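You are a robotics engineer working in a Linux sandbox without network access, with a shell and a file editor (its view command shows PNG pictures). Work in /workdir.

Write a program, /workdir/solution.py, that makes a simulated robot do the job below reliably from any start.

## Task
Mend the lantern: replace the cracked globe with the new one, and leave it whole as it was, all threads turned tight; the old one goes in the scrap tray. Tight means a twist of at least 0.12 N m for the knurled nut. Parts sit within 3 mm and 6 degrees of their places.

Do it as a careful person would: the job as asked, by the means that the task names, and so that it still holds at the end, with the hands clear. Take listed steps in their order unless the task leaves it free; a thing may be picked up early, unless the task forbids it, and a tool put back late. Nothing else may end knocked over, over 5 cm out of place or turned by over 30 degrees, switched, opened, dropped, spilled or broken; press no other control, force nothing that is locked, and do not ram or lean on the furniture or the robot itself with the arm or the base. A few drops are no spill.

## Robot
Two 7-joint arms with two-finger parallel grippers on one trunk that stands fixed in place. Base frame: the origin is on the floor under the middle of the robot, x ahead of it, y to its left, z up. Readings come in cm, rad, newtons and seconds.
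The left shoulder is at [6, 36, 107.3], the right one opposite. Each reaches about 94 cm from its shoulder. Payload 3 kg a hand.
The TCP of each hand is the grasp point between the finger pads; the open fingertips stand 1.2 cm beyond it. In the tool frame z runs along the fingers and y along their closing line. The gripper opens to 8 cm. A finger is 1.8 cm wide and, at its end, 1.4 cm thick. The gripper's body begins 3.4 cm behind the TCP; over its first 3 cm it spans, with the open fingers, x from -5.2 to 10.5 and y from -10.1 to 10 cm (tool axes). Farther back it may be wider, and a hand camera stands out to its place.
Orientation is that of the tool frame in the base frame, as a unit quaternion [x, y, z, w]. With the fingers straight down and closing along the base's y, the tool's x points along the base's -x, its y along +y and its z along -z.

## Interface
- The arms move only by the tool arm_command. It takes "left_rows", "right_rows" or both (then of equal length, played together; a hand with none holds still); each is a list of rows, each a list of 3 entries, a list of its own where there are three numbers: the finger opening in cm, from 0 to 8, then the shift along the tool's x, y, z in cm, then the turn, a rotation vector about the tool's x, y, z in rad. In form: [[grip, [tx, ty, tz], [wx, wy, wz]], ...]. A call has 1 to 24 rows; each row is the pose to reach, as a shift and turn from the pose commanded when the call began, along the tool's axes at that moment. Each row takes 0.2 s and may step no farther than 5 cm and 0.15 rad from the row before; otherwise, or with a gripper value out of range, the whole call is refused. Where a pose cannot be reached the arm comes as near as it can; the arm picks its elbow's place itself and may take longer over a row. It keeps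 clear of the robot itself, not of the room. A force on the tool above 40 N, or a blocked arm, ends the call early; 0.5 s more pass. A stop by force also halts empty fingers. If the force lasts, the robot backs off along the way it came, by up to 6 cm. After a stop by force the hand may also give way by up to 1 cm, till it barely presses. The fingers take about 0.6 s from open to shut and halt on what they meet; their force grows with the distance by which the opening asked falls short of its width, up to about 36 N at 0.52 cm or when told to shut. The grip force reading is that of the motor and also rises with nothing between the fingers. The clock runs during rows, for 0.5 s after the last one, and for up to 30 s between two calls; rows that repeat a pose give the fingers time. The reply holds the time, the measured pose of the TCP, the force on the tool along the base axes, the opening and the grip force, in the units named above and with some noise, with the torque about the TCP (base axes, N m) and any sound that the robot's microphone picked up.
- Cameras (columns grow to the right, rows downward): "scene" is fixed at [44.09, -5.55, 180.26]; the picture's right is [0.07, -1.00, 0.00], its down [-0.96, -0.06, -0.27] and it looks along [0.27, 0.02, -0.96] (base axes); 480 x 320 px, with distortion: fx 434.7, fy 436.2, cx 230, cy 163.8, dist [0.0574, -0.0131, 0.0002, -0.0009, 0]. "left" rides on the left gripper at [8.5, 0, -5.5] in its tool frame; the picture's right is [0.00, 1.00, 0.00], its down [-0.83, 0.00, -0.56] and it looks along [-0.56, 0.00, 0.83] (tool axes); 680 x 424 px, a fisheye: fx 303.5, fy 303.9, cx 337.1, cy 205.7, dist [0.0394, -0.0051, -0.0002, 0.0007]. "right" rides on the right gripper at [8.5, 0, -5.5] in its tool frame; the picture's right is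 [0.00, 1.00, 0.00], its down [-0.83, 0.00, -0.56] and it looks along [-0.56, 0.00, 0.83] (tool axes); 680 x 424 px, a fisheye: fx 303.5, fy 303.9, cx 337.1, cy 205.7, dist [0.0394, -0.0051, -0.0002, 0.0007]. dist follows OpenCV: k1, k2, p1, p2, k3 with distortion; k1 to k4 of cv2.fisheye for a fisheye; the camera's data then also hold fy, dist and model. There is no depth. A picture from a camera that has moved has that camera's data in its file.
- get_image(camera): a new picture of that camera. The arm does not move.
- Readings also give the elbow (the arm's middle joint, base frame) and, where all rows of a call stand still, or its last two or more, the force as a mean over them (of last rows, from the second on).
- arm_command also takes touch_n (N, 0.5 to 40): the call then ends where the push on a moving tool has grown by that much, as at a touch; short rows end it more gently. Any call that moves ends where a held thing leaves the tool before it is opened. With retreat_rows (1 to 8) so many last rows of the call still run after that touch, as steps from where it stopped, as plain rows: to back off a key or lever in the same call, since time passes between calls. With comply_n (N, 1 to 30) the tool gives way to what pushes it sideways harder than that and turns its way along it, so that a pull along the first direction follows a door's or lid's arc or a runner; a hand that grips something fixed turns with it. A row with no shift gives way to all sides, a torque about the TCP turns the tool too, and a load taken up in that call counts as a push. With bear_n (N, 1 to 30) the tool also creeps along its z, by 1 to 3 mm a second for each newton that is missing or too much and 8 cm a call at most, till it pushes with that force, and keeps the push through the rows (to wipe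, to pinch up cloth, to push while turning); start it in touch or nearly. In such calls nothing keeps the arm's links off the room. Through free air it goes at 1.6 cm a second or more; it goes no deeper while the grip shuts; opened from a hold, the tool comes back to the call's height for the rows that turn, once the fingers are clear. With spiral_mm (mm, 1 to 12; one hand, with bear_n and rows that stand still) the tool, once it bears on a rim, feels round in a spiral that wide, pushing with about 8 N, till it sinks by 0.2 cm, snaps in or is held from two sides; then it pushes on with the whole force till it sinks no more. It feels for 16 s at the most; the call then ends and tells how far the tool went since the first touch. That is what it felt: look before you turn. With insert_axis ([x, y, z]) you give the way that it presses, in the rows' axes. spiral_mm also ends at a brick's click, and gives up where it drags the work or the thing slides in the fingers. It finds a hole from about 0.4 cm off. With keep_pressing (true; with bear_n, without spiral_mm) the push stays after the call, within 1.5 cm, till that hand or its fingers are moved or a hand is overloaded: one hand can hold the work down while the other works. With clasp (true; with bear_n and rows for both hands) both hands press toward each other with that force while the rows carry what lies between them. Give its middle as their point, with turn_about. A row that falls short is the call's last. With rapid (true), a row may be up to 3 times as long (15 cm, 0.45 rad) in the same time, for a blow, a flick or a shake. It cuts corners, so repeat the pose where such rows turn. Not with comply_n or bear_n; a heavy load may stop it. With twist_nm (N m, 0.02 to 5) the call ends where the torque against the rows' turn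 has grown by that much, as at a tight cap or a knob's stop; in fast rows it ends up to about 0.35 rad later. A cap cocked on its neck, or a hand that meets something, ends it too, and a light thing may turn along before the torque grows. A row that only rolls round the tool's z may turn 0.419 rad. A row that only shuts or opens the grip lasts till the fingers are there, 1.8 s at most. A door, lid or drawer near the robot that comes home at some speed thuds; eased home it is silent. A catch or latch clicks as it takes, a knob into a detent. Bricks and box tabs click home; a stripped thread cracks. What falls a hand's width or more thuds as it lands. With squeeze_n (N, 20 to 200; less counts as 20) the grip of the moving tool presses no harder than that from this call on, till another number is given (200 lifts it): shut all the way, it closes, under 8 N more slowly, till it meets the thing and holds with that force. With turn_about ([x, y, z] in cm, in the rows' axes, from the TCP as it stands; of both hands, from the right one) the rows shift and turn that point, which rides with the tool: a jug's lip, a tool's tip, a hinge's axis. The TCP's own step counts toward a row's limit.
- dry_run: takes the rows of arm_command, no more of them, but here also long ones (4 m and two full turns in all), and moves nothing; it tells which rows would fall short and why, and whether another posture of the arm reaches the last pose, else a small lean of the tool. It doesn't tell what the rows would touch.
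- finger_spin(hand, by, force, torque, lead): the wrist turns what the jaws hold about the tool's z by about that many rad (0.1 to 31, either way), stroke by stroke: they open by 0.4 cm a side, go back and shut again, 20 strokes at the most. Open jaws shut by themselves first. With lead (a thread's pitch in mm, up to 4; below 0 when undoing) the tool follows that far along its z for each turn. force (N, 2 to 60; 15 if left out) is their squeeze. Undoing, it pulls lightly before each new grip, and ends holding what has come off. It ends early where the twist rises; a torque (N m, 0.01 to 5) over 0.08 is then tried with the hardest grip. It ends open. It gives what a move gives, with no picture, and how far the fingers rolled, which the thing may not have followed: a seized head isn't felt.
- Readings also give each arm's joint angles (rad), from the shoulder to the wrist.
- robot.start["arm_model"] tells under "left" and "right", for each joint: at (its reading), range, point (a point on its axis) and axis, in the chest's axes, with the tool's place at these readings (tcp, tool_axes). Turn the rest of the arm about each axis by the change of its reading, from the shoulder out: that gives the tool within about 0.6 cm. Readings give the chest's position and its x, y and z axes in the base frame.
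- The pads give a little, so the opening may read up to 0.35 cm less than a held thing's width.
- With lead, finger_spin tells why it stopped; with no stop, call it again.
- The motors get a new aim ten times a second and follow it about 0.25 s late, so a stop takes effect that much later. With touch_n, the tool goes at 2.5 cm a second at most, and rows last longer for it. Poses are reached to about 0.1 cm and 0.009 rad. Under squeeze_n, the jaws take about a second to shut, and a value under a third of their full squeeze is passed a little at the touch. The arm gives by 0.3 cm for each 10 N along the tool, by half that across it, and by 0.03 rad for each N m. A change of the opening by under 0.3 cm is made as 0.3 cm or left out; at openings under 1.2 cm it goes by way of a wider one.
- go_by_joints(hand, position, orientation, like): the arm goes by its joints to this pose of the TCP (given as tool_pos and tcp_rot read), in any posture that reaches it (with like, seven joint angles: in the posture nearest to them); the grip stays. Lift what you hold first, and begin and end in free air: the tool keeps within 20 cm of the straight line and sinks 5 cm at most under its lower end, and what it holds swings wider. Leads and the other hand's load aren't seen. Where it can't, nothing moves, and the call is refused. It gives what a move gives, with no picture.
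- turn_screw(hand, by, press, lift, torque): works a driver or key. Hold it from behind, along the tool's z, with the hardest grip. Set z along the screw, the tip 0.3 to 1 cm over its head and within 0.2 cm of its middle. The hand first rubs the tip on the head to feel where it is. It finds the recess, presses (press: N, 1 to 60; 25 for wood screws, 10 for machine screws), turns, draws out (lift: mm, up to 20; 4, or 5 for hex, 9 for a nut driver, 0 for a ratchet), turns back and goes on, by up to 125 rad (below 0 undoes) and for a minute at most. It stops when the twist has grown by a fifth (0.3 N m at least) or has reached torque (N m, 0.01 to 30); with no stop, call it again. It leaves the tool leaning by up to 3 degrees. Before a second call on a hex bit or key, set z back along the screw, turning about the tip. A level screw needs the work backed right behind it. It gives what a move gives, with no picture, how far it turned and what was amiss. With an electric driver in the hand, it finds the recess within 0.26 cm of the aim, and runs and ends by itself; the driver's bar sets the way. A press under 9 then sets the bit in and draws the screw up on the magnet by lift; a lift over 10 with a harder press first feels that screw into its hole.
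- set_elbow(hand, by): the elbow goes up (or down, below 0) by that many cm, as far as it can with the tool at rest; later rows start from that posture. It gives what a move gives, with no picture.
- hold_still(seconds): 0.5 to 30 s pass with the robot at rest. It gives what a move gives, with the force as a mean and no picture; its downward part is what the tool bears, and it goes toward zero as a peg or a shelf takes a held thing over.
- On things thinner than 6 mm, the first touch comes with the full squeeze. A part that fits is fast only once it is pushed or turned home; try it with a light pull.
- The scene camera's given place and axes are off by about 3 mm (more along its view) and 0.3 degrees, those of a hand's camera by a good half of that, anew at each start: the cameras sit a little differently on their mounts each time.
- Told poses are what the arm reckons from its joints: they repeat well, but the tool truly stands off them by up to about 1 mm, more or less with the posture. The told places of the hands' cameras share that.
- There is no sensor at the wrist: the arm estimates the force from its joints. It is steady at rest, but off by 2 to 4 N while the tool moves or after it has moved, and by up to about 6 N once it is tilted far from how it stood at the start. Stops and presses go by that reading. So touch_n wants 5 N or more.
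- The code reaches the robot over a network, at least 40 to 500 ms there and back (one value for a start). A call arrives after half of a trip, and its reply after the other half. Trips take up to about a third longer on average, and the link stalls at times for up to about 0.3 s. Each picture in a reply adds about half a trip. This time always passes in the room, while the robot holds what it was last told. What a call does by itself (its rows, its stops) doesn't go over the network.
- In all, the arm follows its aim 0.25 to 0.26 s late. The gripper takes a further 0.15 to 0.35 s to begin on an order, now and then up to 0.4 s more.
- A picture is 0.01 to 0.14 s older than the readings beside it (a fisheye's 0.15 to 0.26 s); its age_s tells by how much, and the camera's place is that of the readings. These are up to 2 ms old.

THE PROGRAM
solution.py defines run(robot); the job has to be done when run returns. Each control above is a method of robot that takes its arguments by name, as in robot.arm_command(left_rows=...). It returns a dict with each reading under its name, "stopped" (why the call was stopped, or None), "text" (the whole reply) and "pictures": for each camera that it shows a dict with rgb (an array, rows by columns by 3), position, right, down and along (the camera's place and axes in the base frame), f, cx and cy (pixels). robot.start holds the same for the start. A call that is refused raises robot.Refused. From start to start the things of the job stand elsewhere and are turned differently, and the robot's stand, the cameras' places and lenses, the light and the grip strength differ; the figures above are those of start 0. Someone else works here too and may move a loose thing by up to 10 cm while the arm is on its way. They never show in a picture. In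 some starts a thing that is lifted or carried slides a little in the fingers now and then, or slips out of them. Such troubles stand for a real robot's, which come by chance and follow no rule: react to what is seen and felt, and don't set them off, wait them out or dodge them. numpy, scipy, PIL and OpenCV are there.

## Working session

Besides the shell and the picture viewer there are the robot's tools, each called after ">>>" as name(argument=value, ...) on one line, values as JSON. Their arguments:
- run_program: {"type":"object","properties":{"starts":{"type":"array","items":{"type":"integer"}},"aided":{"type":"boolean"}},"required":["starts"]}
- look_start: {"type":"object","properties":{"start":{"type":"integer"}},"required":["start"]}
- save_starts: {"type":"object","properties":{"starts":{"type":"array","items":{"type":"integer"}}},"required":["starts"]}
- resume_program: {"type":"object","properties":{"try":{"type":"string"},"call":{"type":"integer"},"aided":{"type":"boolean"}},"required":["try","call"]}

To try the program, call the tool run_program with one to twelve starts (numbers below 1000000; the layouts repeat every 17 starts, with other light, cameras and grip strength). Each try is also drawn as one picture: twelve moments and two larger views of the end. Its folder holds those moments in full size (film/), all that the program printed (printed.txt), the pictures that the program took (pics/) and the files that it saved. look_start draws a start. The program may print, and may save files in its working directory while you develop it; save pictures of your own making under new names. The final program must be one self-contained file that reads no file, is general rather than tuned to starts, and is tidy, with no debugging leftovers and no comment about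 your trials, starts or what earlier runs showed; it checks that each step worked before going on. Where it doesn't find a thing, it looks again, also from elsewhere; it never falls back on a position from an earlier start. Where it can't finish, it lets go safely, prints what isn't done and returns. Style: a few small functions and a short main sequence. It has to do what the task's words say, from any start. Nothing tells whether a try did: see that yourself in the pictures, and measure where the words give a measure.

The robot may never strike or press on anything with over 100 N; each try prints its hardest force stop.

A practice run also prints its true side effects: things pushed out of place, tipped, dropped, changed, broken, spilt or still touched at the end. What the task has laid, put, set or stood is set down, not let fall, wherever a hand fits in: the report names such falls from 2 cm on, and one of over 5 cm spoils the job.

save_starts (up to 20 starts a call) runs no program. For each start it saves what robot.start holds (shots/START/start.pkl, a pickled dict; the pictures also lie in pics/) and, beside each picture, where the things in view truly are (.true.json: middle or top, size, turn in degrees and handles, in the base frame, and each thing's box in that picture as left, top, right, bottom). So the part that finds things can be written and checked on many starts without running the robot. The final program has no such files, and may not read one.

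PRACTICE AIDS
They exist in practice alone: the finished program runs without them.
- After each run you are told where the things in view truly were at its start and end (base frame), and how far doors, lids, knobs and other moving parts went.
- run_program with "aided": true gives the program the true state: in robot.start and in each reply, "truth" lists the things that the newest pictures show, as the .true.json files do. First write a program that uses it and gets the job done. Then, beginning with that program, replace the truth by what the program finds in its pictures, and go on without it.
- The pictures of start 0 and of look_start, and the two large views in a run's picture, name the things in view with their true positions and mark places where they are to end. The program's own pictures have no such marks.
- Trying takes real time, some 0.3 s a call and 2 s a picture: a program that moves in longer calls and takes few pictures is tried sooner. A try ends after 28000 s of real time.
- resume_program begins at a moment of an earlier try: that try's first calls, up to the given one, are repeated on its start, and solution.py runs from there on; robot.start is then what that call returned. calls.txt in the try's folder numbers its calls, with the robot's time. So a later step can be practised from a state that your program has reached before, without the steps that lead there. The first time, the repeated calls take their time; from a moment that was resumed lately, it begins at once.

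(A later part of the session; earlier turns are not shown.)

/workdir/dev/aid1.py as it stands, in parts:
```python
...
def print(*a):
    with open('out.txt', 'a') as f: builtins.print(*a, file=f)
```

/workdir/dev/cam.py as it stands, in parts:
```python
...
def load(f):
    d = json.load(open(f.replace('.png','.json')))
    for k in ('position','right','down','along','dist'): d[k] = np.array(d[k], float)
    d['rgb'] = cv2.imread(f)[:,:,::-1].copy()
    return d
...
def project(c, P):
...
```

>>> run_program(starts=[0,1,2,4,6,7,8,9,10,11,13,14], aided=true)

```text
start 0: the program ran to its end; ended at 555 s after 276 calls; force stops 0; side effects: lantern nut on the floor; picture: runs/012_start0/film.png
truly, at the start (base frame, cm): new globe middle [68.1, -4.5, 77.7], turned -153.0 degrees; lantern hood middle [73.0, -19.0, 91.6], turned -90.0 degrees; knurled nut middle [73.0, -19.0, 94.7], turned -90.0 degrees; cracked globe middle [73.0, -19.0, 86.6], turned -90.0 degrees; scrap tray top [73.0, 17.0, 74.4], turned -90.0 degrees; scrap tray middle [73.0, 17.0, 75.7], turned -90.0 degrees; gas lantern valve knob middle [68.4, -19.0, 81.2], turned to 0.0 degrees (shut 0.0, open 180.0)
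truly, at the end (base frame, cm): new globe middle [73.0, -19.0, 86.6], turned -160.0 degrees; lantern hood middle [73.1, -19.0, 91.6], turned -89.0 degrees; knurled nut middle [67.4, -39.5, 1.3], turned 89.0 degrees; cracked globe middle [72.9, 17.1, 78.1], turned -59.0 degrees; scrap tray top [73.0, 17.0, 74.4], turned -90.0 degrees; gas lantern valve knob middle [68.4, -19.0, 81.2], turned to 0.0 degrees (shut 0.0, open 180.0); gas lantern middle [73.0, -19.0, 84.2], turned -90.0 degrees
truly, parts that move: gas lantern valve knob turns from 0 (shut) to 180 (open) degrees: 0 at the start, 0 to 0 on the way, 0 at the end

start 1: the program ran to its end; ended at 722 s after 257 calls; force stops 0; side effects: none; picture: runs/012_start1/film.png
truly, at the start (base frame, cm): new globe middle [74.3, 1.4, 77.7], turned -31.0 degrees; lantern hood middle [73.0, -14.0, 91.6], turned -90.0 degrees; knurled nut middle [73.0, -14.0, 94.7], turned -90.0 degrees; cracked globe middle [73.0, -14.0, 86.6], turned -90.0 degrees; scrap tray top [73.0, 22.0, 74.4], turned -90.0 degrees; gas lantern valve knob middle [68.4, -14.0, 81.2], turned to 0.0 degrees (shut 0.0, open 180.0); gas lantern middle [73.0, -14.0, 84.2], turned -90.0 degrees; scrap tray middle [73.0, 22.0, 75.7], turned -90.0 degrees
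truly, at the end (base frame, cm): new globe middle [73.0, -13.8, 86.6], turned -34.0 degrees; lantern hood middle [73.0, -13.7, 91.6], turned -93.0 degrees; knurled nut middle [72.9, -13.7, 94.7], turned 72.0 degrees; cracked globe middle [71.1, 22.1, 78.1], turned -70.0 degrees; scrap tray top [73.0, 22.0, 74.4], turned -90.0 degrees; gas lantern valve knob middle [68.4, -13.4, 81.2], turned to 0.0 degrees (shut 0.0, open 180.0); gas lantern middle [72.9, -13.7, 84.2], turned -93.0 degrees
truly, parts that move: gas lantern valve knob turns from 0 (shut) to 180 (open) degrees: 0 at the start, 0 to 0 on the way, 0 at the end

start 2: the program ran to its end; ended at 720 s after 247 calls; force stops 0; side effects: none; picture: runs/012_start2/film.png
truly, at the start (base frame, cm): new globe middle [72.2, 2.1, 77.7], turned 175.0 degrees; lantern hood middle [73.0, -14.0, 91.6], turned -90.0 degrees; knurled nut middle [73.0, -14.0, 94.7], turned -90.0 degrees; cracked globe middle [73.0, -14.0, 86.6], turned -90.0 degrees; scrap tray top [73.0, 22.0, 74.4], turned -90.0 degrees; gas lantern valve knob middle [68.4, -14.0, 81.2], turned to 0.0 degrees (shut 0.0, open 180.0); gas lantern middle [73.0, -14.0, 84.2], turned -90.0 degrees
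truly, at the end (base frame, cm): new globe middle [73.2, -14.1, 86.6], turned 165.0 degrees; lantern hood middle [73.1, -14.1, 91.6], turned -88.0 degrees; knurled nut middle [73.1, -14.1, 94.7], turned 56.0 degrees; cracked globe middle [71.0, 22.1, 78.1], turned -69.0 degrees; scrap tray top [73.0, 22.0, 74.4], turned -90.0 degrees; gas lantern valve knob middle [68.5, -14.2, 81.2], turned to 0.0 degrees (shut 0.0, open 180.0); gas lantern middle [73.1, -14.1, 84.2], turned -89.0 degrees
truly, parts that move: gas lantern valve knob turns from 0 (shut) to 180 (open) degrees: 0 at the start, 0 to 0 on the way, 0 at the end

start 4: the program ran to its end; ended at 612 s after 247 calls; force stops 0; side effects: none; picture: runs/012_start4/film.png
truly, at the start (base frame, cm): new globe middle [67.1, 1.0, 77.7], turned 166.0 degrees; lantern hood middle [73.0, -19.0, 91.6], turned -90.0 degrees; knurled nut middle [73.0, -19.0, 94.7], turned -90.0 degrees; cracked globe middle [73.0, -19.0, 86.6], turned -90.0 degrees; scrap tray top [73.0, 17.0, 74.4], turned -90.0 degrees; scrap tray middle [73.0, 17.0, 75.7], turned -90.0 degrees; gas lantern valve knob middle [68.4, -19.0, 81.2], turned to 0.0 degrees (shut 0.0, open 180.0)
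truly, at the end (base frame, cm): new globe middle [72.9, -18.9, 86.6], turned 154.0 degrees; lantern hood middle [73.0, -18.9, 91.6], turned -96.0 degrees; knurled nut middle [73.0, -18.9, 94.7], turned 74.0 degrees; cracked globe middle [73.0, 17.1, 78.1], turned -59.0 degrees; scrap tray top [73.0, 17.0, 74.4], turned -90.0 degrees; gas lantern valve knob middle [68.5, -18.8, 81.2], turned to 0.0 degrees (shut 0.0, open 180.0); gas lantern middle [73.0, -18.9, 84.2], turned -91.0 degrees
truly, parts that move: gas lantern valve knob turns from 0 (shut) to 180 (open) degrees: 0 at the start, 0 to 0 on the way, 0 at the end

start 6: the program ran to its end; ended at 616 s after 290 calls; force stops 0; side effects: none; picture: runs/012_start6/film.png
truly, at the start (base frame, cm): new globe middle [69.5, 2.5, 77.7], turned 23.0 degrees; lantern hood middle [78.0, -14.0, 91.6], turned -90.0 degrees; knurled nut middle [78.0, -14.0, 94.7], turned -90.0 degrees; cracked globe middle [78.0, -14.0, 86.6], turned -90.0 degrees; scrap tray top [78.0, 22.0, 74.4], turned -90.0 degrees; scrap tray middle [78.0, 22.0, 75.7], turned -90.0 degrees
truly, at the end (base frame, cm): new globe middle [78.0, -14.0, 86.6], turned 14.0 degrees; lantern hood middle [78.0, -14.1, 91.6], turned -88.0 degrees; knurled nut middle [80.6, 12.2, 75.3], turned -90.0 degrees; cracked globe middle [76.1, 20.0, 78.1], turned -57.0 degrees; scrap tray top [78.0, 22.0, 74.4], turned -90.0 degrees; gas lantern valve knob middle [73.4, -14.0, 81.2], turned to 0.0 degrees (shut 0.0, open 180.0); gas lantern middle [78.0, -14.0, 84.2], turned -90.0 degrees
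truly, parts that move: gas lantern valve knob turns from 0 (shut) to 180 (open) degrees: 0 at the start, 0 to 0 on the way, 0 at the end

start 7: the program ran to its end; ended at 676 s after 247 calls; force stops 0; side effects: none; picture: runs/012_start7/film.png
truly, at the start (base frame, cm): new globe middle [77.8, 5.0, 77.7], turned 20.0 degrees; lantern hood middle [73.0, -9.0, 91.6], turned -90.0 degrees; knurled nut middle [73.0, -9.0, 94.7], turned -90.0 degrees; cracked globe middle [73.0, -9.0, 86.6], turned -90.0 degrees; scrap tray top [73.0, 27.0, 74.4], turned -90.0 degrees; gas lantern valve knob middle [68.4, -9.0, 81.2], turned to 0.0 degrees (shut 0.0, open 180.0); scrap tray middle [73.0, 27.0, 75.7], turned -90.0 degrees
truly, at the end (base frame, cm): new globe middle [73.0, -8.9, 86.6], turned 36.0 degrees; lantern hood middle [73.0, -8.9, 91.6], turned -90.0 degrees; knurled nut middle [73.0, -9.0, 94.7], turned 76.0 degrees; cracked globe middle [71.0, 25.0, 78.1], turned -50.0 degrees; scrap tray top [73.0, 27.0, 74.4], turned -90.0 degrees; gas lantern valve knob middle [68.4, -9.0, 81.2], turned to 0.0 degrees (shut 0.0, open 180.0); gas lantern middle [73.0, -9.0, 84.2], turned -90.0 degrees
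truly, parts that move: gas lantern valve knob turns from 0 (shut) to 180 (open) degrees: 0 at the start, 0 to 0 on the way, 0 at the end

start 8: the program ran to its end; ended at 694 s after 256 calls; force stops 0; side effects: none; picture: runs/012_start8/film.png
truly, at the start (base frame, cm): new globe middle [84.3, -10.3, 77.7], turned 85.0 degrees; lantern hood middle [73.0, -24.0, 91.6], turned -90.0 degrees; knurled nut middle [73.0, -24.0, 94.7], turned -90.0 degrees; cracked globe middle [73.0, -24.0, 86.6], turned -90.0 degrees; scrap tray top [73.0, 12.0, 74.4], turned -90.0 degrees; scrap tray middle [73.0, 12.0, 75.7], turned -90.0 degrees
truly, at the end (base frame, cm): new globe middle [72.9, -23.6, 86.6], turned 80.0 degrees; lantern hood middle [72.8, -23.6, 91.6], turned -39.0 degrees; knurled nut middle [72.9, -23.6, 94.7], turned 179.0 degrees; cracked globe middle [73.0, 11.9, 78.1], turned -5.0 degrees; scrap tray top [73.0, 12.0, 74.4], turned -90.0 degrees; gas lantern valve knob middle [70.3, -27.3, 81.2], turned to 0.0 degrees (shut 0.0, open 180.0); gas lantern middle [72.9, -23.6, 84.2], turned -35.0 degrees
truly, parts that move: gas lantern valve knob turns from 0 (shut) to 180 (open) degrees: 0 at the start, 0 to 0 on the way, 0 at the end

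start 9: the program ran to its end; ended at 773 s after 268 calls; force stops 0; side effects: none; picture: runs/012_start9/film.png
truly, at the start (base frame, cm): new globe middle [78.0, -3.0, 77.7], turned 129.0 degrees; lantern hood middle [73.0, -19.0, 91.6], turned -90.0 degrees; knurled nut middle [73.0, -19.0, 94.7], turned -90.0 degrees; cracked globe middle [73.0, -19.0, 86.6], turned -90.0 degrees; scrap tray top [73.0, 17.0, 74.4], turned -90.0 degrees; gas lantern valve knob middle [68.4, -19.0, 81.2], turned to 0.0 degrees (shut 0.0, open 180.0)
truly, at the end (base frame, cm): new globe middle [73.0, -18.7, 86.6], turned 129.0 degrees; lantern hood middle [72.9, -18.7, 91.6], turned -94.0 degrees; knurled nut middle [72.9, -18.7, 94.7], turned -96.0 degrees; cracked globe middle [73.0, 17.0, 78.1], turned -60.0 degrees; scrap tray top [73.0, 17.0, 74.4], turned -90.0 degrees; gas lantern valve knob middle [68.3, -18.5, 81.2], turned to 0.0 degrees (shut 0.0, open 180.0); gas lantern middle [72.9, -18.7, 84.2], turned -93.0 degrees
truly, parts that move: gas lantern valve knob turns from 0 (shut) to 180 (open) degrees: 0 at the start, 0 to 0 on the way, 0 at the end

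start 10: the program ran to its end; ended at 365 s after 63 calls; force stops 0; side effects: none; picture: runs/012_start10/film.png
truly, at the start (base frame, cm): new globe middle [73.4, -3.7, 77.7], turned 108.0 degrees; lantern hood middle [73.0, -24.0, 91.6], turned -90.0 degrees; knurled nut middle [73.0, -24.0, 94.7], turned -90.0 degrees; cracked globe middle [73.0, -24.0, 86.6], turned -90.0 degrees; scrap tray top [73.0, 12.0, 74.4], turned -90.0 degrees; gas lantern valve knob middle [68.4, -24.0, 81.2], turned to 0.0 degrees (shut 0.0, open 180.0)
truly, at the end (base frame, cm): new globe middle [73.4, -3.7, 77.7], turned 108.0 degrees; lantern hood middle [72.8, -24.1, 91.6], turned 148.0 degrees; knurled nut middle [94.4, -38.0, 75.0], turned -162.0 degrees; cracked globe middle [72.8, -24.2, 86.6], turned 148.0 degrees; scrap tray top [73.0, 12.0, 74.4], turned -90.0 degrees; gas lantern valve knob middle [74.7, -20.0, 81.2], turned to 0.0 degrees (shut 0.0, open 180.0); gas lantern middle [72.9, -24.1, 84.2], turned 156.0 degrees
truly, parts that move: gas lantern valve knob turns from 0 (shut) to 180 (open) degrees: 0 at the start, 0 to 0 on the way, 0 at the end

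start 11: the program ran to its end; ended at 641 s after 259 calls; force stops 0; side effects: none; picture: runs/012_start11/film.png
truly, at the start (base frame, cm): new globe middle [74.4, -0.3, 77.7], turned -163.0 degrees; lantern hood middle [78.0, -14.0, 91.6], turned -90.0 degrees; knurled nut middle [78.0, -14.0, 94.7], turned -90.0 degrees; cracked globe middle [78.0, -14.0, 86.6], turned -90.0 degrees; scrap tray top [78.0, 22.0, 74.4], turned -90.0 degrees; scrap tray middle [78.0, 22.0, 75.7], turned -90.0 degrees; gas lantern valve knob middle [73.4, -14.0, 81.2], turned to 0.0 degrees (shut 0.0, open 180.0)
truly, at the end (base frame, cm): new globe middle [78.1, -13.9, 86.6], turned -134.0 degrees; lantern hood middle [78.0, -13.9, 91.6], turned -91.0 degrees; knurled nut middle [78.0, -14.0, 94.7], turned 74.0 degrees; cracked globe middle [76.0, 20.0, 78.1], turned -50.0 degrees; scrap tray top [78.0, 22.0, 74.4], turned -90.0 degrees; gas lantern valve knob middle [73.4, -14.0, 81.2], turned to 0.0 degrees (shut 0.0, open 180.0); gas lantern middle [78.0, -14.0, 84.2], turned -90.0 degrees
truly, parts that move: gas lantern valve knob turns from 0 (shut) to 180 (open) degrees: 0 at the start, 0 to 0 on the way, 0 at the end

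start 13: the program ran to its end; ended at 621 s after 265 calls; force stops 0; side effects: none; picture: runs/012_start13/film.png
truly, at the start (base frame, cm): new globe middle [75.7, -15.0, 77.7], turned -120.0 degrees; lantern hood middle [73.0, -29.0, 91.6], turned -90.0 degrees; knurled nut middle [73.0, -29.0, 94.7], turned -90.0 degrees; cracked globe middle [73.0, -29.0, 86.6], turned -90.0 degrees; scrap tray top [73.0, 7.0, 74.4], turned -90.0 degrees; gas lantern valve knob middle [68.4, -29.0, 81.2], turned to 0.0 degrees (shut 0.0, open 180.0); gas lantern middle [73.0, -29.0, 84.2], turned -90.0 degrees
truly, at the end (base frame, cm): new globe middle [72.9, -28.9, 86.6], turned -132.0 degrees; lantern hood middle [73.0, -28.9, 91.6], turned -91.0 degrees; knurled nut middle [73.0, -28.9, 94.7], turned 82.0 degrees; cracked globe middle [73.0, 7.0, 78.1], turned -49.0 degrees; scrap tray top [73.0, 7.0, 74.4], turned -90.0 degrees; gas lantern valve knob middle [68.4, -28.7, 81.2], turned to 0.0 degrees (shut 0.0, open 180.0); gas lantern middle [73.0, -28.9, 84.2], turned -91.0 degrees
truly, parts that move: gas lantern valve knob turns from 0 (shut) to 180 (open) degrees: 0 at the start, 0 to 0 on the way, 0 at the end

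start 14: the program ran to its end; ended at 613 s after 246 calls; force stops 0; side effects: none; picture: runs/012_start14/film.png
truly, at the start (base frame, cm): new globe middle [74.0, -6.8, 77.7], turned -44.0 degrees; lantern hood middle [73.0, -19.0, 91.6], turned -90.0 degrees; knurled nut middle [73.0, -19.0, 94.7], turned -90.0 degrees; cracked globe middle [73.0, -19.0, 86.6], turned -90.0 degrees; scrap tray top [73.0, 17.0, 74.4], turned -90.0 degrees; gas lantern valve knob middle [68.4, -19.0, 81.2], turned to 0.0 degrees (shut 0.0, open 180.0); scrap tray middle [73.0, 17.0, 75.7], turned -90.0 degrees; gas lantern middle [73.0, -19.0, 84.2], turned -90.0 degrees
truly, at the end (base frame, cm): new globe middle [73.1, -18.9, 86.6], turned -23.0 degrees; lantern hood middle [73.0, -18.9, 91.6], turned -98.0 degrees; knurled nut middle [73.0, -18.9, 94.7], turned 74.0 degrees; cracked globe middle [73.0, 17.0, 78.1], turned -57.0 degrees; scrap tray top [73.0, 17.0, 74.4], turned -90.0 degrees; gas lantern valve knob middle [68.4, -18.9, 81.2], turned to 0.0 degrees (shut 0.0, open 180.0); gas lantern middle [73.0, -18.9, 84.2], turned -90.0 degrees
truly, parts that move: gas lantern valve knob turns from 0 (shut) to 180 (open) degrees: 0 at the start, 0 to 0 on the way, 0 at the end
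```

```bash
cd /workdir; for d in runs/012_start*; do echo "== $d"; grep -E "MOVED|MISHAP|sound|heard|GAVE|leave|left the" $d/out.txt | cut -c1-170 | head -6; done; echo; grep -B6 -A8 MISHAP runs/011*/printed.txt | cut -c1-200
```

```text
== runs/012_start0
198 MOVED nut [ 64.1  -38.    73.95] -> [ 63.2  -44.8   73.95] 0 hand [ 64.15 -37.98  78.55]
MISHAP the nut is not where it was
221 STOP stopped in row 4 (right hand): the held thing left the tool; the commanded pose is now the measured one
MISHAP the nut slipped out of the fingers
226 MOVED nut [ 63.2  -44.8   73.95] -> [ 62.1  -40.7   73.95] 180 hand [ 63.01 -11.02 107.93]
262 ['heard: thud, thud, thud']
== runs/012_start1
== runs/012_start10
39 STOP stopped in row 3 (right hand): the held thing left the tool; the commanded pose is now the measured one
39 ['heard: thud']
MISHAP the nut slipped out of the fingers
43 MOVED nut [ 73.   -24.    93.65] -> [ 94.4  -38.    73.95] 0 hand [ 62.97 -16.01 108.01]
MISHAP there is no free way to the place of the nut
MISHAP there is no free way to the place of the nut
== runs/012_start11
106 MOVED new globe [74.4  -0.3  73.95] -> [79.2  -2.   73.95] 0 hand [70.06  0.44 84.62]
MISHAP the new globe is not where it was
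== runs/012_start13
196 MOVED nut [ 64.   -48.    73.95] -> [ 64.5  -54.1   73.95] 0 hand [ 63.98 -48.    78.56]
MISHAP the nut is not where it was
== runs/012_start14
== runs/012_start2
183 MOVED nut [ 64.   -33.    73.95] -> [ 72.4  -34.4   73.95] 0 hand [ 63.92 -32.91  83.57]
MISHAP the nut is not where it was
== runs/012_start4
== runs/012_start6
92 STOP stopped in row 7 (right hand): the held thing left the tool; the commanded pose is now the measured one
MISHAP the cracked globe slipped out of the fingers
227 STOP stopped in row 5 (right hand): the held thing left the tool; the commanded pose is now the measured one
MISHAP the nut slipped out of the fingers
233 MOVED nut [ 69.1  -33.    73.95] -> [ 70.5  -42.5   74.25] 139 hand [ 68.04  -6.03 108.  ]
270 ['heard: thud']
== runs/012_start7
== runs/012_start8
== runs/012_start9
111 MOVED new globe [78.   -3.   73.95] -> [83.3  -5.   73.95] 0 hand [73.68 -1.43 84.55]
MISHAP the new globe is not where it was

runs/011_start12/printed.txt-put hood True [ 0.05  0.05 -0.23]
runs/011_start12/printed.txt-plan cracked globe [ 78.   -24.    82.85] -30.0 0.22 [ 0.97  0.55 -0.86  1.86 -0.42  0.35  1.19]
runs/011_start12/printed.txt-by joints [ 69.35 -18.92 103.01] [ 69.24307417 -18.94418651 103.        ] [ 0.654  0.227 -0.34   2.044 -1.052  0.586  1.691] [ 1.36  0.42 -1.11  2.1  -0.61  0.39  1.43]
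runs/011_start12/printed.txt-89 [287] held cracked globe [1.81 0.08 1.96] tilt 0 w 5.73 at [77.87, -23.93, 90.86]
runs/011_start12/printed.txt-91 STOP stopped in row 4 (right hand): the held thing left the tool; the commanded pose is now the measured one
runs/011_start12/printed.txt-91 [289] held cracked globe [ 7.46 -0.07  7.87] tilt 0 w 0.45 at [77.82, -23.95, 97.44]
runs/011_start12/printed.txt:MISHAP the cracked globe slipped out of the fingers
runs/011_start12/printed.txt-by joints [ 68.04 -15.95 108.08] [ 68. -16. 108.] [ 0.714  0.194 -0.417  1.89   0.059  0.815  0.096] [ 0.1   0.18  0.23  1.89 -0.11  0.81  0.21]
runs/011_start12/printed.txt-plan cracked globe [ 78.   -24.1   82.85] -30.0 0.22 [ 0.97  0.55 -0.86  1.86 -0.42  0.35  1.19]
runs/011_start12/printed.txt-by joints [ 69.3  -19.14 103.05] [ 69.24307417 -19.04418651 103.        ] [ 0.201  0.218  0.143  2.035 -1.164  0.663  1.747] [ 1.36  0.42 -1.11  2.1  -0.61  0.39  1.43]
runs/011_start12/printed.txt-114 [321] held cracked globe [1.85 0.06 2.13] tilt 0 w 5.71 at [77.79, -23.94, 90.81]
runs/011_start12/printed.txt-plan cracked globe [78.  12.  74.4] 0.0 0.97 [ 0.86  0.86 -0.35  1.16 -0.41  0.56  0.99]
runs/011_start12/printed.txt-put cracked globe True [-0.07  0.11  0.04]
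runs/011_start12/printed.txt-plan new globe [ 88.7  -13.3   73.95] -40.0 2.57 [ 0.66  1.04 -0.58  0.88 -0.25  0.94  1.24]
runs/011_start12/printed.txt-142 [358] held new globe [1.71 0.04 2.02] tilt 0 w 5.76 at [88.51, -13.18, 81.94]
```

```bash
cd /workdir; for s in 0 6 10; do echo == $s; grep -vE "^plan|^by joints|^END|^ *-?[0-9. -]+\]" runs/012_start$s/out.txt | cut -c1-150 | grep -E "nut|spin|STOP|MISHAP" | head -24; done; echo == 8;  grep -vE "^plan|^by joints|^END" runs/012_start8/out.txt | cut -c1-150 | head -14; python3 - <<'E'
import json
for s in (8,10):
    last=None
    for l in open(f'runs/012_start{s}/log.jsonl'):
        d=json.loads(l); t=d['T'].get('gas lantern')
        if t and (last is None or abs(t['yaw']-last)>2): print(s,d['n'],d['tag'],t['yaw'],t['centre']); last=t['yaw']
E
```

```text
== 0
31 [46] held nut [0.04 0.06 0.41] tilt 0 w 2.4 at [73.07, -19.01, 95.11]
spin -15.708 None 3.81 [73.02, -19.04, 95.29] [-0.333, 0.691, 0.737, 1.569, -0.513, 1.084, -3.402]
spin -15.708 None 3.81 [73.0, -19.06, 95.53] [-0.309, 0.667, 0.696, 1.578, -0.466, 1.065, -3.43]
34 STOP it has come off its thread and is still held
spin -6.283 it has come off its thread and is still held 2.4 [73.01, -19.04, 96.11] [-0.302, 0.661, 0.691, 1.567, -0.459, 1.082, -3.435]
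44 [239] held nut [-0.02  0.01  0.25] tilt 0 w 2.4 at [64.08, -38.01, 75.35]
put nut True [-0.03  0.02 -0.07]
198 MOVED nut [ 64.1  -38.    73.95] -> [ 63.2  -44.8   73.95] 0 hand [ 64.15 -37.98  78.55]
MISHAP the nut is not where it was
219 [465] held nut [-0.07 -0.    0.54] tilt 0 w 2.4 at [63.13, -44.8, 77.14]
221 STOP stopped in row 4 (right hand): the held thing left the tool; the commanded pose is now the measured one
221 [467] held nut [1.04 4.03 9.1 ] tilt 180 w 0.0 at [63.13, -44.78, 84.18]
MISHAP the nut slipped out of the fingers
226 MOVED nut [ 63.2  -44.8   73.95] -> [ 62.1  -40.7   73.95] 180 hand [ 63.01 -11.02 107.93]
239 [491] held nut [-0.03 -0.01  0.51] tilt 180 w 2.43 at [62.07, -40.69, 77.01]
fit nut True [-0.01  0.    0.83]
262 STOP the grip shut on nothing
262 [537] held nut [19.83  5.85 94.51] tilt 90 w 0.0 at [72.87, -19.1, 95.71]
spin 1.571 the grip shut on nothing 0.0 [72.87, -19.1, 95.71] [-0.007, 0.564, 0.309, 1.593, -0.199, 1.016, -1.211]
264 [539] held nut [ 19.77   5.87 102.53] tilt 90 w 4.0 at [72.87, -19.12, 103.73]
MISHAP there is no free way to the place of the nut
MISHAP there is no free way to the place of the nut
== 6
29 [44] held nut [0.04 0.05 0.44] tilt 0 w 2.38 at [78.06, -14.0, 95.14]
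spin -15.708 None 3.82 [77.99, -14.0, 95.33] [-0.117, 0.878, 0.649, 1.206, -0.522, 1.21, -3.421]
spin -15.708 None 3.82 [78.04, -14.0, 95.6] [-0.106, 0.867, 0.625, 1.204, -0.483, 1.206, -3.43]
32 STOP it has come off its thread and is still held
spin -6.283 it has come off its thread and is still held 2.42 [78.07, -14.02, 96.24] [-0.105, 0.862, 0.627, 1.197, -0.478, 1.215, -3.44]
put nut True [-0.04  0.06 -0.05]
92 STOP stopped in row 7 (right hand): the held thing left the tool; the commanded pose is now the measured one
MISHAP the cracked globe slipped out of the fingers
225 [486] held nut [0.   0.07 0.56] tilt 0 w 2.42 at [69.1, -32.97, 77.06]
227 STOP stopped in row 5 (right hand): the held thing left the tool; the commanded pose is now the measured one
227 [488] held nut [ -1.28 -10.98  11.4 ] tilt 145 w 0.0 at [69.09, -33.01, 86.7]
MISHAP the nut slipped out of the fingers
233 MOVED nut [ 69.1  -33.    73.95] -> [ 70.5  -42.5   74.25] 139 hand [ 68.04  -6.03 108.  ]
249 [519] held nut [0.05 0.03 0.48] tilt 139 w 2.61 at [70.55, -42.53, 77.38]
fit nut True [0.02 0.01 1.08]
270 STOP the grip shut on nothing
270 [586] held nut [-26.33  -2.52  20.46] tilt 90 w 0.0 at [78.12, -14.01, 95.92]
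spin 7.854 the grip shut on nothing 0.0 [78.12, -14.01, 95.92] [0.068, 0.813, 0.354, 1.18, -0.278, 1.201, -1.147]
272 [588] held nut [-26.44  -2.55  28.42] tilt 90 w 4.02 at [78.14, -14.07, 103.88]
MISHAP there is no free way to the place of the nut
MISHAP there is no free way to the place of the nut
MISHAP there is no free way to the place of the nut
== 10
31 [42] held nut [0.09 0.02 0.45] tilt 0 w 2.39 at [73.08, -23.95, 95.15]
spin -15.708 None 3.8 [73.01, -24.02, 95.34] [-0.421, 0.651, 0.733, 1.628, -0.483, 1.049, -3.498]
spin -15.708 None 3.8 [72.96, -24.03, 95.63] [-0.382, 0.63, 0.686, 1.623, -0.449, 1.056, -3.513]
34 STOP it turns too hard, or the strokes slip, at about 0.35 N m
spin -6.824 it turns too hard, or the strokes slip, at about 0.35 N m 3.8 [73.01, -24.0, 95.7] [0.047, 0.524, 0.157, 1.632, -0.101, 1.004, -0.562]
35 [308] held nut [-0.08  0.    0.52] tilt 0 w 3.76 at [73.04, -23.95, 95.82]
spin -5.637 None 3.76 [73.04, -23.95, 95.82] [0.244, 0.52, -0.077, 1.63, 0.035, 1.0, 0.829]
36 STOP it has come off its thread and is still held
36 [326] held nut [-0.29 -0.03  0.46] tilt 0 w 2.42 at [73.14, -23.92, 96.26]
spin -4.555 it has come off its thread and is still held 2.42 [73.14, -23.92, 96.26] [-0.353, 0.621, 0.658, 1.602, -0.433, 1.079, -3.437]
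39 STOP stopped in row 3 (right hand): the held thing left the tool; the commanded pose is now the measured one
39 [329] held nut [ 7.91 21.18 27.47] tilt 153 w 0.0 at [73.09, -23.92, 103.07]
MISHAP the nut slipped out of the fingers
43 MOVED nut [ 73.   -24.    93.65] -> [ 94.4  -38.    73.95] 0 hand [ 62.97 -16.01 108.01]
MISHAP there is no free way to the place of the nut
MISHAP there is no free way to the place of the nut
MISHAP there is no free way to the place of the nut
== 8
31 [39] held nut [0.   0.08 0.51] tilt 0 w 2.4 at [73.06, -24.06, 95.21]
32 [106] held nut [ 0.03 -0.04  0.34] tilt 0 w 3.81 at [73.01, -24.05, 95.34]
spin -15.708 None 3.81 [73.01, -24.05, 95.34] [-0.419, 0.658, 0.737, 1.618, -0.492, 1.066, -3.47]
spin -12.566 None 3.81 [72.99, -24.09, 95.51] [-0.382, 0.632, 0.686, 1.625, -0.456, 1.054, -3.485]
34 [240] held nut [-0.14  0.08  0.32] tilt 0 w 3.75 at [73.03, -24.06, 95.62]
spin -10.908 None 3.75 [73.03, -24.06, 95.62] [-0.007, 0.529, 0.22, 1.637, -0.148, 0.997, -0.946]
35 STOP it has come off its thread and is still held
35 [257] held nut [ 0.09 -0.08  0.33] tilt 0 w 2.43 at [72.88, -24.02, 96.13]
spin -2.635 it has come off its thread and is still held 2.43 [72.88, -24.02, 96.13] [-0.361, 0.613, 0.658, 1.623, -0.421, 1.059, -3.407]
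40 [265] held nut [0.02 0.09 0.34] tilt 1 w 2.43 at [64.02, -42.99, 102.94]
put nut True [ 0.04  0.06 -0.04]
64 [291] held hood [-0.01  0.08  1.63] tilt 0 w 3.6 at [72.88, -23.97, 94.73]
put hood True [-0.04  0.13 -0.02]
93 [327] held cracked globe [1.77 0.05 2.  ] tilt 0 w 5.73 at [72.63, -23.88, 90.87]
8 5 new globe:overview -90.0 [73.0, -24.0, 84.2]
8 37 nut:held:lift1 -32.0 [72.9, -23.9, 84.2]
8 248 nut:held:rolled -35.0 [72.9, -23.6, 84.2]
10 5 new globe:overview -90.0 [73.0, -24.0, 84.2]
10 38 nut:held:lift1 156.0 [72.9, -24.1, 84.2]
```

```bash
cd /workdir; python3 - <<'E'
import re,glob
for f in sorted(glob.glob('runs/011*/printed.txt')+glob.glob('runs/012*/out.txt')):
    last=None;out=[]
    for l in open(f):
        m=re.match(r'(\d+) \[\d+\] held (.*?) \[(.*?)\] tilt (\d+) w ([\d.]+) at (.*)',l)
        if not m:
            if l.startswith(('put','fit','MISHAP')): last=None
            continue
        h=[float(x) for x in m[3].split()]
        if last and last[0]==m[2] and abs(float(m[5])-last[2])<0.4: out.append(f"{m[1]} {m[2]} d={[round(a-b,2) for a,b in zip(h,last[1])]} t={m[4]}")
        last=(m[2],h,float(m[5]))
    print(f.split('/')[1],out)
E
grep -h "^fit\|^put" runs/012*/out.txt | awk '{$1=$1};1' | sed 's/\[ /[/' | awk '{print $1,$2,$NF}' | sort | awk '{k=$1" "$2; a[k]=a[k]" "$3} END{for(k in a) print k,a[k]}'
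python3 - <<'E'
import json
for s in (0,6,10):
    for l in open(f'/workdir/runs/012_start{s}/log.jsonl'):
        d=json.loads(l); t=d['T'].get('knurled nut')
        if t['tilt']>20 and d['cam']=='right': print(s,d['n'],d['tag'],t['tilt'],end='; ')
E
```

```text
011_start12 ['228 nut d=[0.01, 0.01, 0.34] t=0', '250 nut d=[-0.23, 0.01, 7.97] t=0']
011_start3 ['36 nut d=[-0.06, 0.0, 0.22] t=0', '223 nut d=[-0.27, 0.01, 7.97] t=0']
011_start5 ['224 nut d=[-0.28, 0.09, 8.01] t=0']
012_start0 ['44 nut d=[-0.06, -0.05, -0.16] t=0', '129 new globe d=[-0.12, -0.06, 0.15] t=1']
012_start1 ['39 nut d=[-0.14, 0.19, -0.01] t=0', '237 nut d=[-0.05, 0.05, 8.11] t=0']
012_start10 []
012_start11 ['34 nut d=[-0.11, -0.01, -0.17] t=0', '239 nut d=[0.06, 0.12, 8.04] t=0']
012_start13 ['243 nut d=[0.07, 0.03, 8.02] t=0']
012_start14 ['96 cracked globe d=[-0.11, 0.04, 0.15] t=0', '164 hood d=[-0.04, 0.06, 0.23] t=0', '222 nut d=[-0.14, 0.12, 0.02] t=0', '224 nut d=[-0.15, -0.01, 8.02] t=0']
012_start2 ['228 nut d=[0.16, -0.05, 7.98] t=0']
012_start4 []
012_start6 ['123 cracked globe d=[-0.16, -0.04, 0.05] t=1', '186 hood d=[0.04, -0.06, 0.24] t=0']
012_start7 ['34 nut d=[-0.07, -0.06, 0.32] t=1', '117 new globe d=[-0.16, -0.01, 0.09] t=0', '125 new globe d=[-0.13, -0.02, 0.11] t=1']
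012_start8 ['34 nut d=[-0.17, 0.12, -0.02] t=0', '40 nut d=[-0.07, 0.17, 0.01] t=1']
012_start9 ['34 nut d=[0.11, -0.03, 0.23] t=1', '246 nut d=[0.14, 0.01, 7.91] t=0']
fit nut  0.61] 0.62] 0.63] 0.63] 0.65] 0.69] 0.71] 0.83] 1.08] ] ]
fit new  -0.01] -0.01] -0.02] -0.02] -0.02] -0.03] -0.04] -0.05] 0.01] 0.05] 0.08]
put nut  -0.01] -0.03] -0.04] -0.04] -0.05] -0.05] -0.05] -0.07] -0.08] -0.08] ]
put hood  -0.01] -0.02] -0.02] -0.02] -0.03] -0.04] -0.04] -0.07] -0.07] -0.11] ]
fit hood  -0.01] -0.03] 0.02] 0.02] 0.02] 0.03] 0.03] 0.03] 0.07] 0.1] ]
put cracked  -0.01] -0.01] -0.02] -0.04] -0.06] 0.01] 0.04] 0.05] 0.12] ] ]
0 226 nut:overview 180; 0 228 nut:overview 180; 0 231 nut:take3.0 180; 0 233 nut:take0.0 180; 0 235 nut:take0.0 180; 0 238 nut:held:shut 180; 0 240 nut:held:lift1 180; 0 242 nut:held:lift 180; 0 244 lantern:fit 180; 0 245 nut:held:fit 180; 0 249 lantern:fit 180; 0 250 nut:held:fit 180; 0 255 lantern:fit 180; 0 256 nut:held:fit 180; 0 261 nut:held:touch 180; 0 263 nut:spun 90; 0 268 nut:overview 90; 0 270 nut:overview 90; 0 274 nut:overview 90; 0 276 nut:overview 90; 6 233 nut:overview 139; 6 235 nut:overview 139; 6 238 nut:take3.0 139; 6 240 nut:take0.0 139; 6 242 nut:take0.0 139; 6 248 nut:held:shut 139; 6 250 nut:held:lift1 139; 6 252 nut:held:lift 139; 6 254 lantern:fit 140; 6 255 nut:held:fit 140; 6 260 lantern:fit 140; 6 261 nut:held:fit 140; 6 265 lantern:fit 139; 6 266 nut:held:fit 139; 6 269 nut:held:touch 139; 6 271 nut:spun 90; 6 276 nut:overview 90; 6 278 nut:overview 90; 6 282 nut:overview 90; 6 284 nut:overview 90; 6 288 nut:overview 90; 6 290 nut:overview 90; 
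```

```bash
cd /workdir; cat > /tmp/v/crop.py <<'E'
import sys; sys.path.insert(0,'dev')
from cam import *
# crop.py out name half scale run:n ...
out,name,half,sc=sys.argv[1],sys.argv[2],int(sys.argv[3]),float(sys.argv[4]); ims=[]
for a in sys.argv[5:]:
    run,n=a.split(':'); n=int(n)
    d=[x for x in map(json.loads,open(f'runs/{run}/log.jsonl')) if x['n']==n][0]
    c=load(f'runs/{run}/pics/{n:03d}_{d["cam"]}.png'); u,v=project(c,d['T'][name]['centre'])
    im=cv2.getRectSubPix(c['rgb'][:,:,::-1].copy(),(2*half,2*half),(u,v)); im=cv2.rotate(cv2.resize(im,None,fx=sc,fy=sc,interpolation=cv2.INTER_CUBIC),cv2.ROTATE_180)
    cv2.putText(im,a[4:]+' '+str(d['T'][name]['tilt']),(4,14),0,0.5,(255,255,255),1); ims.append(im)
k=max(1,int(1500/(2*half*sc)))
while len(ims)%k: ims.append(ims[0]*0)
cv2.imwrite(out,np.vstack([np.hstack(ims[i:i+k]) for i in range(0,len(ims),k)]))
E
python3 /tmp/v/crop.py /tmp/v/a.png "knurled nut" 70 2.1 012_start0:{196,231,233,235,242} 012_start6:{233,238,240,242,252} 012_start6:{276,282,217,228,261} 2>&1 | tail -1; grep -h '"nut:\|lantern:fit' runs/012_start4/log.jsonl | cut -c1-50 | tr '\n' ' ' | sed 's/"cam": "right", //g; s/"tag"://g; s/"n"://g'
```

```text
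FileNotFoundError: [Errno 2] No such file or directory: 'runs/012_start0/pics/196_right.json'
{ 20,  "nut:take3.0", "h { 22,  "nut:take0.0", "h { 24,  "nut:take0.0", "h { 27,  "nut:held:shut",  { 33,  "nut:held:lift1", { 35,  "nut:held:lift",  { 37,  "nut:held:over",  { 40,  "nut:held:low", " { 43,  "nut:released", " { 45,  "nut:put", "held" { 119,  "lantern:fit", " { 125,  "lantern:fit", " { 128,  "lantern:fit", " { 134,  "lantern:fit", " { 165,  "lantern:fit", " { 171,  "lantern:fit", " { 177,  "lantern:fit", " { 191,  "nut:take3.0", " { 193,  "nut:take0.0", " { 195,  "nut:take0.0", " { 201,  "nut:held:shut", { 203,  "nut:held:lift1" { 205,  "nut:held:lift", { 207,  "lantern:fit", " { 208,  "nut:held:fit",  { 213,  "lantern:fit", " { 214,  "nut:held:fit",  { 216,  "lantern:fit", " { 217,  "nut:held:fit",  { 220,  "nut:held:touch" { 224,  "nut:spun", "hel { 227,  "nut:take3.0", " { 229,  "nut:take0.0", " { 231,  "nut:take0.0", " { 237,  "nut:held:shut", { 239,  "nut:held:rolled { 242,  "nut:released",  { 244,  "nut:fitted", "h 
```

```bash
cd /workdir; python3 /tmp/v/crop.py /tmp/v/a.png "knurled nut" 70 2.1 012_start4:{191,193,195,205,217} 012_start0:{231,233,235,242,256} 012_start6:{238,240,242,252,266} 012_start6:{233,276,282} 012_start4:{220,224}
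```

```text
Traceback (most recent call last):
  File "/tmp/v/crop.py", line 8, in <module>
    c=load(f'runs/{run}/pics/{n:03d}_{d["cam"]}.png'); u,v=project(c,d['T'][name]['centre'])
  File "/workdir/dev/cam.py", line 3, in load
    d = json.load(open(f.replace('.png','.json')))
                  ~~~~^^^^^^^^^^^^^^^^^^^^^^^^^^^
FileNotFoundError: [Errno 2] No such file or directory: 'runs/012_start4/pics/191_right.json'
```

View /tmp/v/a.png

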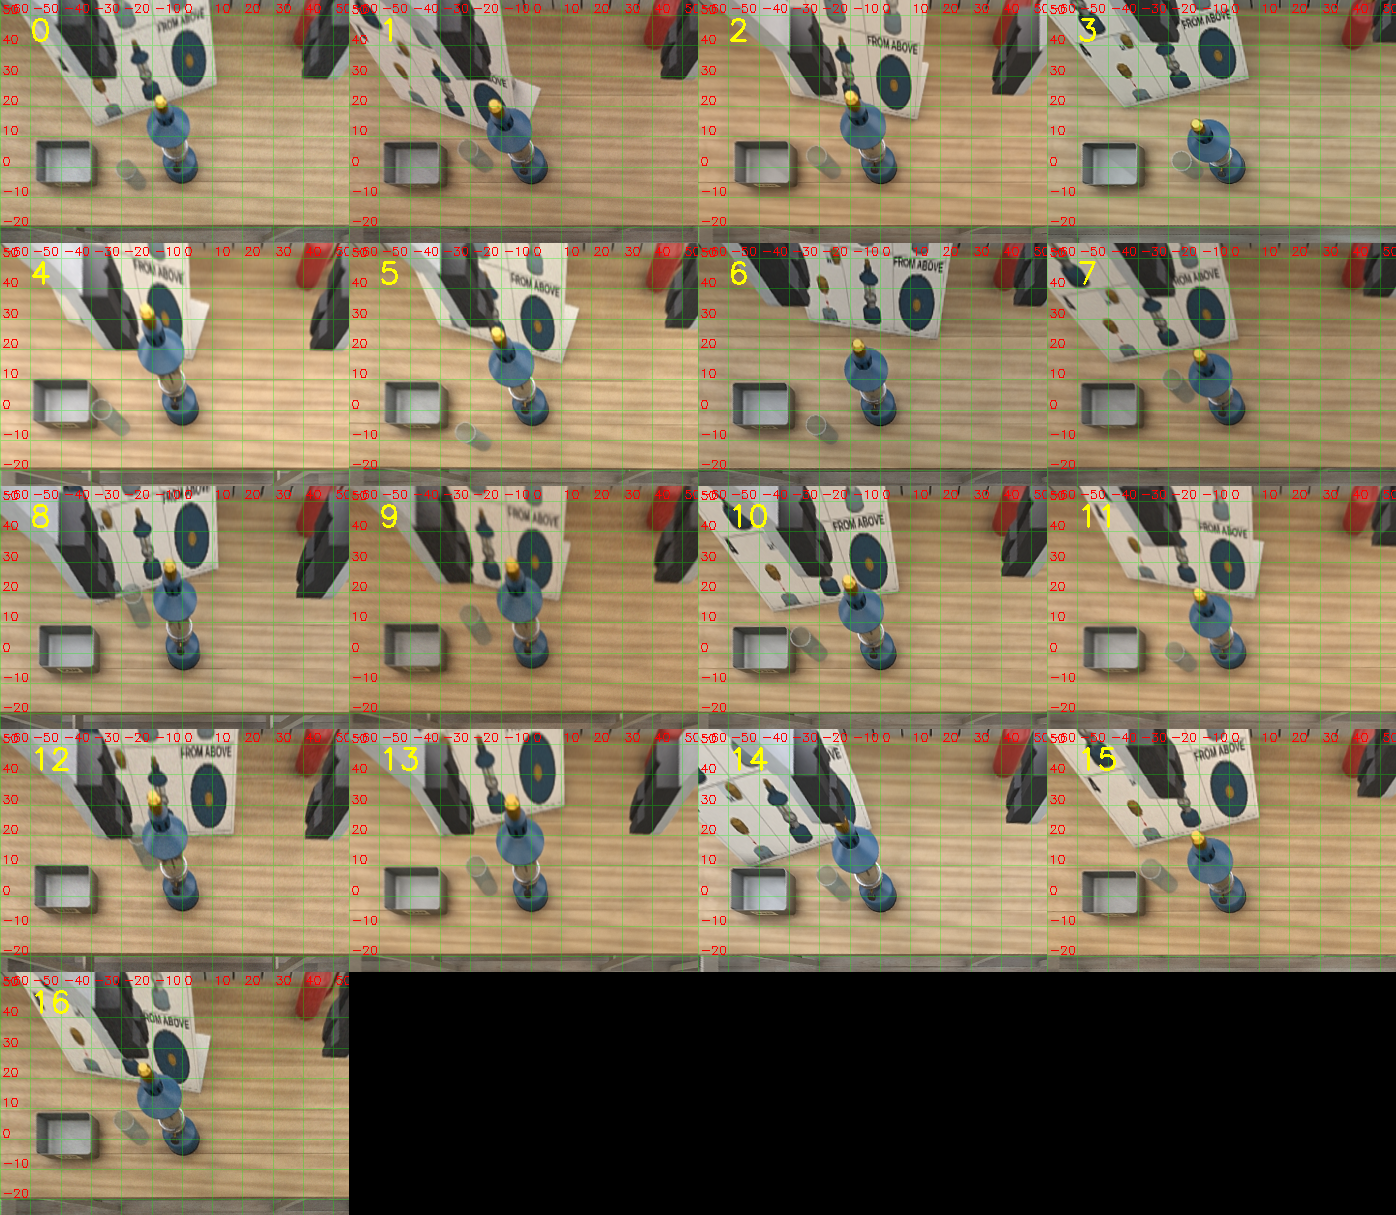

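```bash
cd /workdir; ls runs/012_start4/pics | grep png | tr '\n' ' '; echo; wc -l runs/012_start4/log.jsonl; for d in runs/012*; do echo -n "$(ls $d/pics | grep -c png)/$(wc -l < $d/log.jsonl) "; done; df -h /workdir | tail -1; du -sh runs
```

```text
000_left.png 000_right.png 000_scene.png 002_left.png 003_scene.png 005_right.png 007_right.png 010_right.png 012_right.png 015_right.png 017_right.png 020_right.png 023_right.png 026_right.png 028_right.png 032_right.png 041_right.png 043_right.png 045_right.png 046_left.png 049_right.png 052_right.png 054_right.png 058_right.png 061_right.png 063_right.png 069_right.png 071_right.png 073_right.png 076_right.png 077_left.png 079_right.png 082_right.png 084_right.png 090_right.png 092_right.png 094_right.png 101_right.png 103_right.png 105_right.png 107_right.png 108_left.png 110_right.png 114_right.png 116_right.png 120_right.png 122_right.png 125_right.png 128_right.png 130_right.png 132_right.png 134_right.png 135_right.png 140_right.png 141_right.png 144_right.png 145_right.png 150_right.png 151_right.png 154_right.png 156_right.png 158_right.png 163_right.png 165_right.png 167_right.png 173_right.png 175_right.png 177_right.png 181_right.png 183_right.png 184_right.png 189_right.png 190_right.png 195_right.png 196_right.png 202_right.png 204_right.png 206_right.png 210_right.png 212_right.png 214_right.png 220_right.png 223_right.png 225_right.png 227_right.png 228_right.png 233_right.png 234_right.png 236_right.png 237_right.png 240_right.png 247_right.png 250_right.png 252_right.png 254_right.png 260_right.png 262_right.png 266_right.png 268_right.png 270_right.png 271_left.png 
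98 runs/012_start4/log.jsonl
107/104 101/98 25/22 105/102 105/102 101/98 104/101 101/98 112/109 101/98 101/98 105/102 /dev/vda        252G  2.2G   79G   3% /
786M	runs
```

```bash
cd /workdir; cat > dev/data.py <<'E'
import json,glob,os,cv2,numpy as np
def entries(run):
    pics=sorted((p for p in glob.glob(f'/workdir/runs/{run}/pics/*.png') if not os.path.basename(p).startswith('000')),key=lambda p:int(os.path.basename(p).split('_')[0]))
    L=[json.loads(l) for l in open(f'/workdir/runs/{run}/log.jsonl')]
    assert len(L)==len(pics),(run,len(L),len(pics))
    for d,p in zip(L,pics): d['file']=p; d['run']=run; assert d['cam'] in p
    return L
def picture(f):
    d=json.load(open(f.replace('.png','.json'))); d['rgb']=cv2.imread(f)[:,:,::-1].copy(); return d
E
sed -i "s|d=\[x for x in map(json.loads.*|d=[x for x in entries(run) if x['n']==n][0]|; s|c=load(f'runs.*png');|c=load(d['file']);|; s|from cam import \*|from cam import *; from data import entries|" /tmp/v/crop.py; rm /tmp/v/a.png; python3 /tmp/v/crop.py /tmp/v/a.png "knurled nut" 70 2.1 012_start4:{191,193,195,205,217} 012_start0:{231,233,235,242,256} 012_start6:{238,240,242,252,266} 012_start6:{233,276,282} 012_start4:{220,224}
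```

```text
(no output)
```

View /tmp/v/a.png

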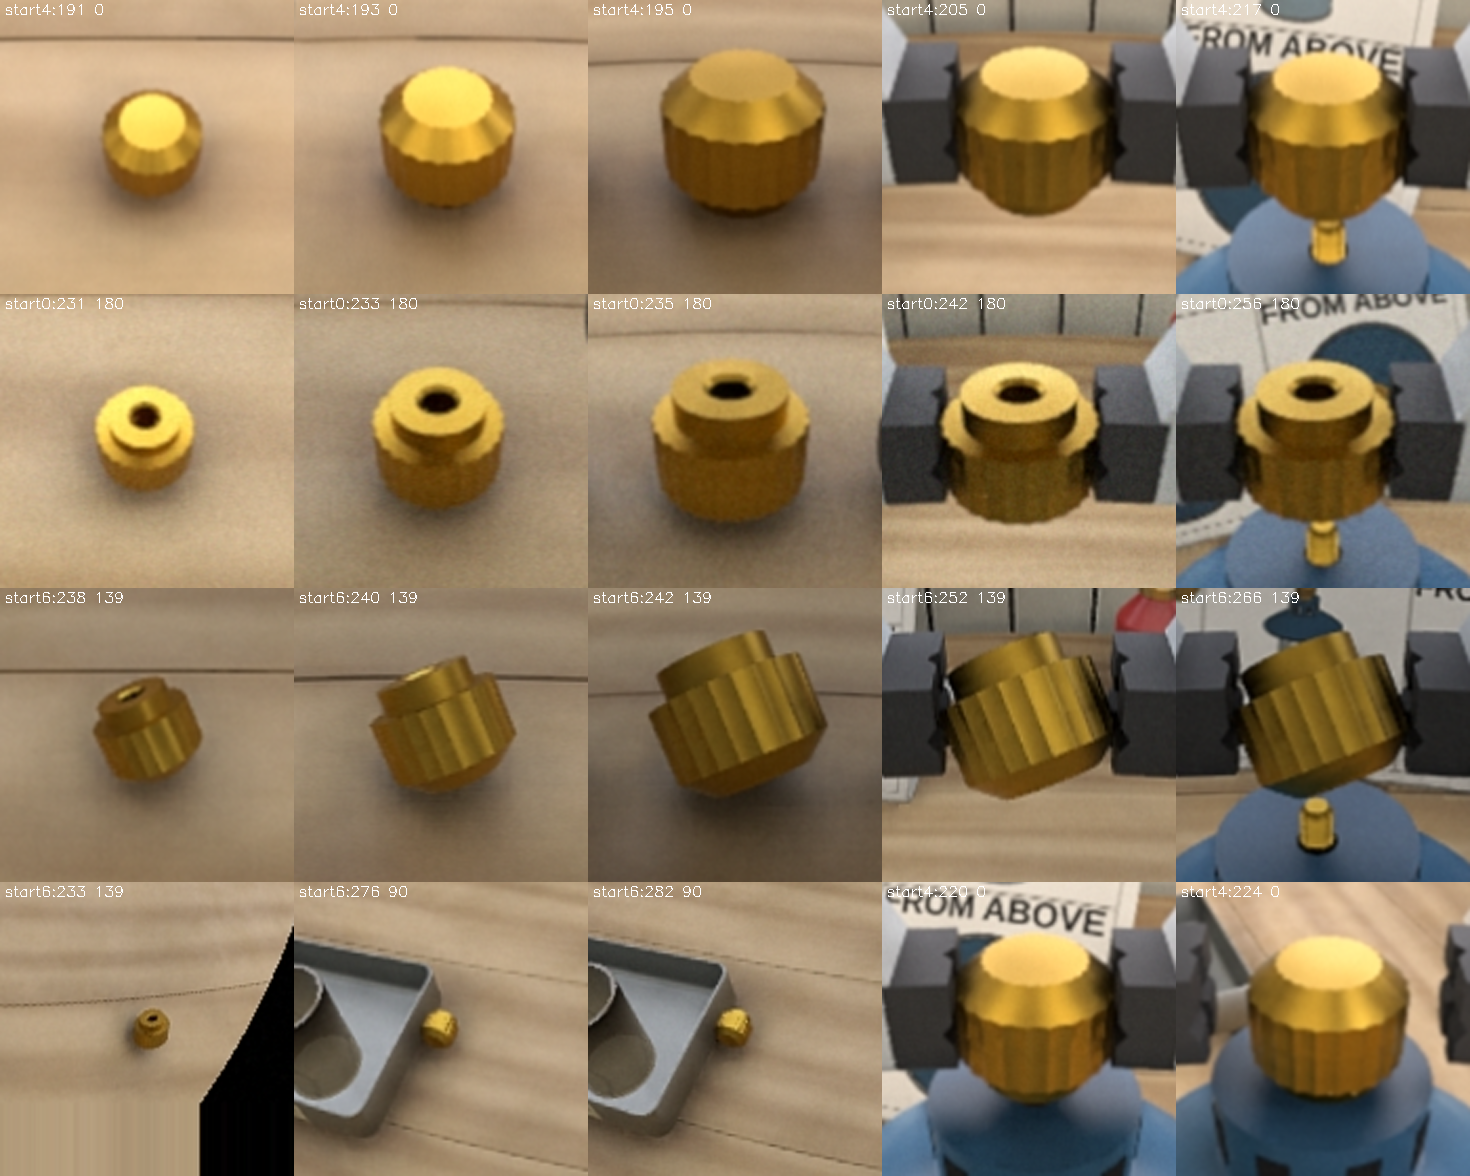

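```bash
cd /workdir; cat > /tmp/v/c.py <<'E'
import sys; sys.path.insert(0,'dev')
from data import *
rows=[]
for run,tags in (('012_start0',['new globe:take6.0','new globe:held:lift','new globe:held:fit']),('012_start9',['new globe:take6.0','new globe:take0.0']),('012_start6',['new globe:overview'])):
    E=entries(run)
    for t in tags:
        e=[x for x in E if x['tag']==t]; e=e[-1] if 'fit' in t else e[0]
        im=picture(e['file'])['rgb'][::-1,::-1]; f=np.log(cv2.GaussianBlur(im.astype('f4'),(0,0),1.2)+12)
        c1=f[...,2]-f[...,0]; c2=f[...,1]-(f[...,0]+f[...,2])/2
        g=lambda a,k: cv2.cvtColor(np.clip(128+k*(a-np.median(a)),0,255).astype('u1'),cv2.COLOR_GRAY2BGR)
        rows.append(cv2.resize(np.hstack([im[:,:,::-1],g(c1,300),g(c2,1500)]),None,fx=0.6,fy=0.6,interpolation=cv2.INTER_AREA))
cv2.imwrite('/tmp/v/a.png',np.vstack(rows))
E
python3 /tmp/v/c.py
```

```text
(no output)
```

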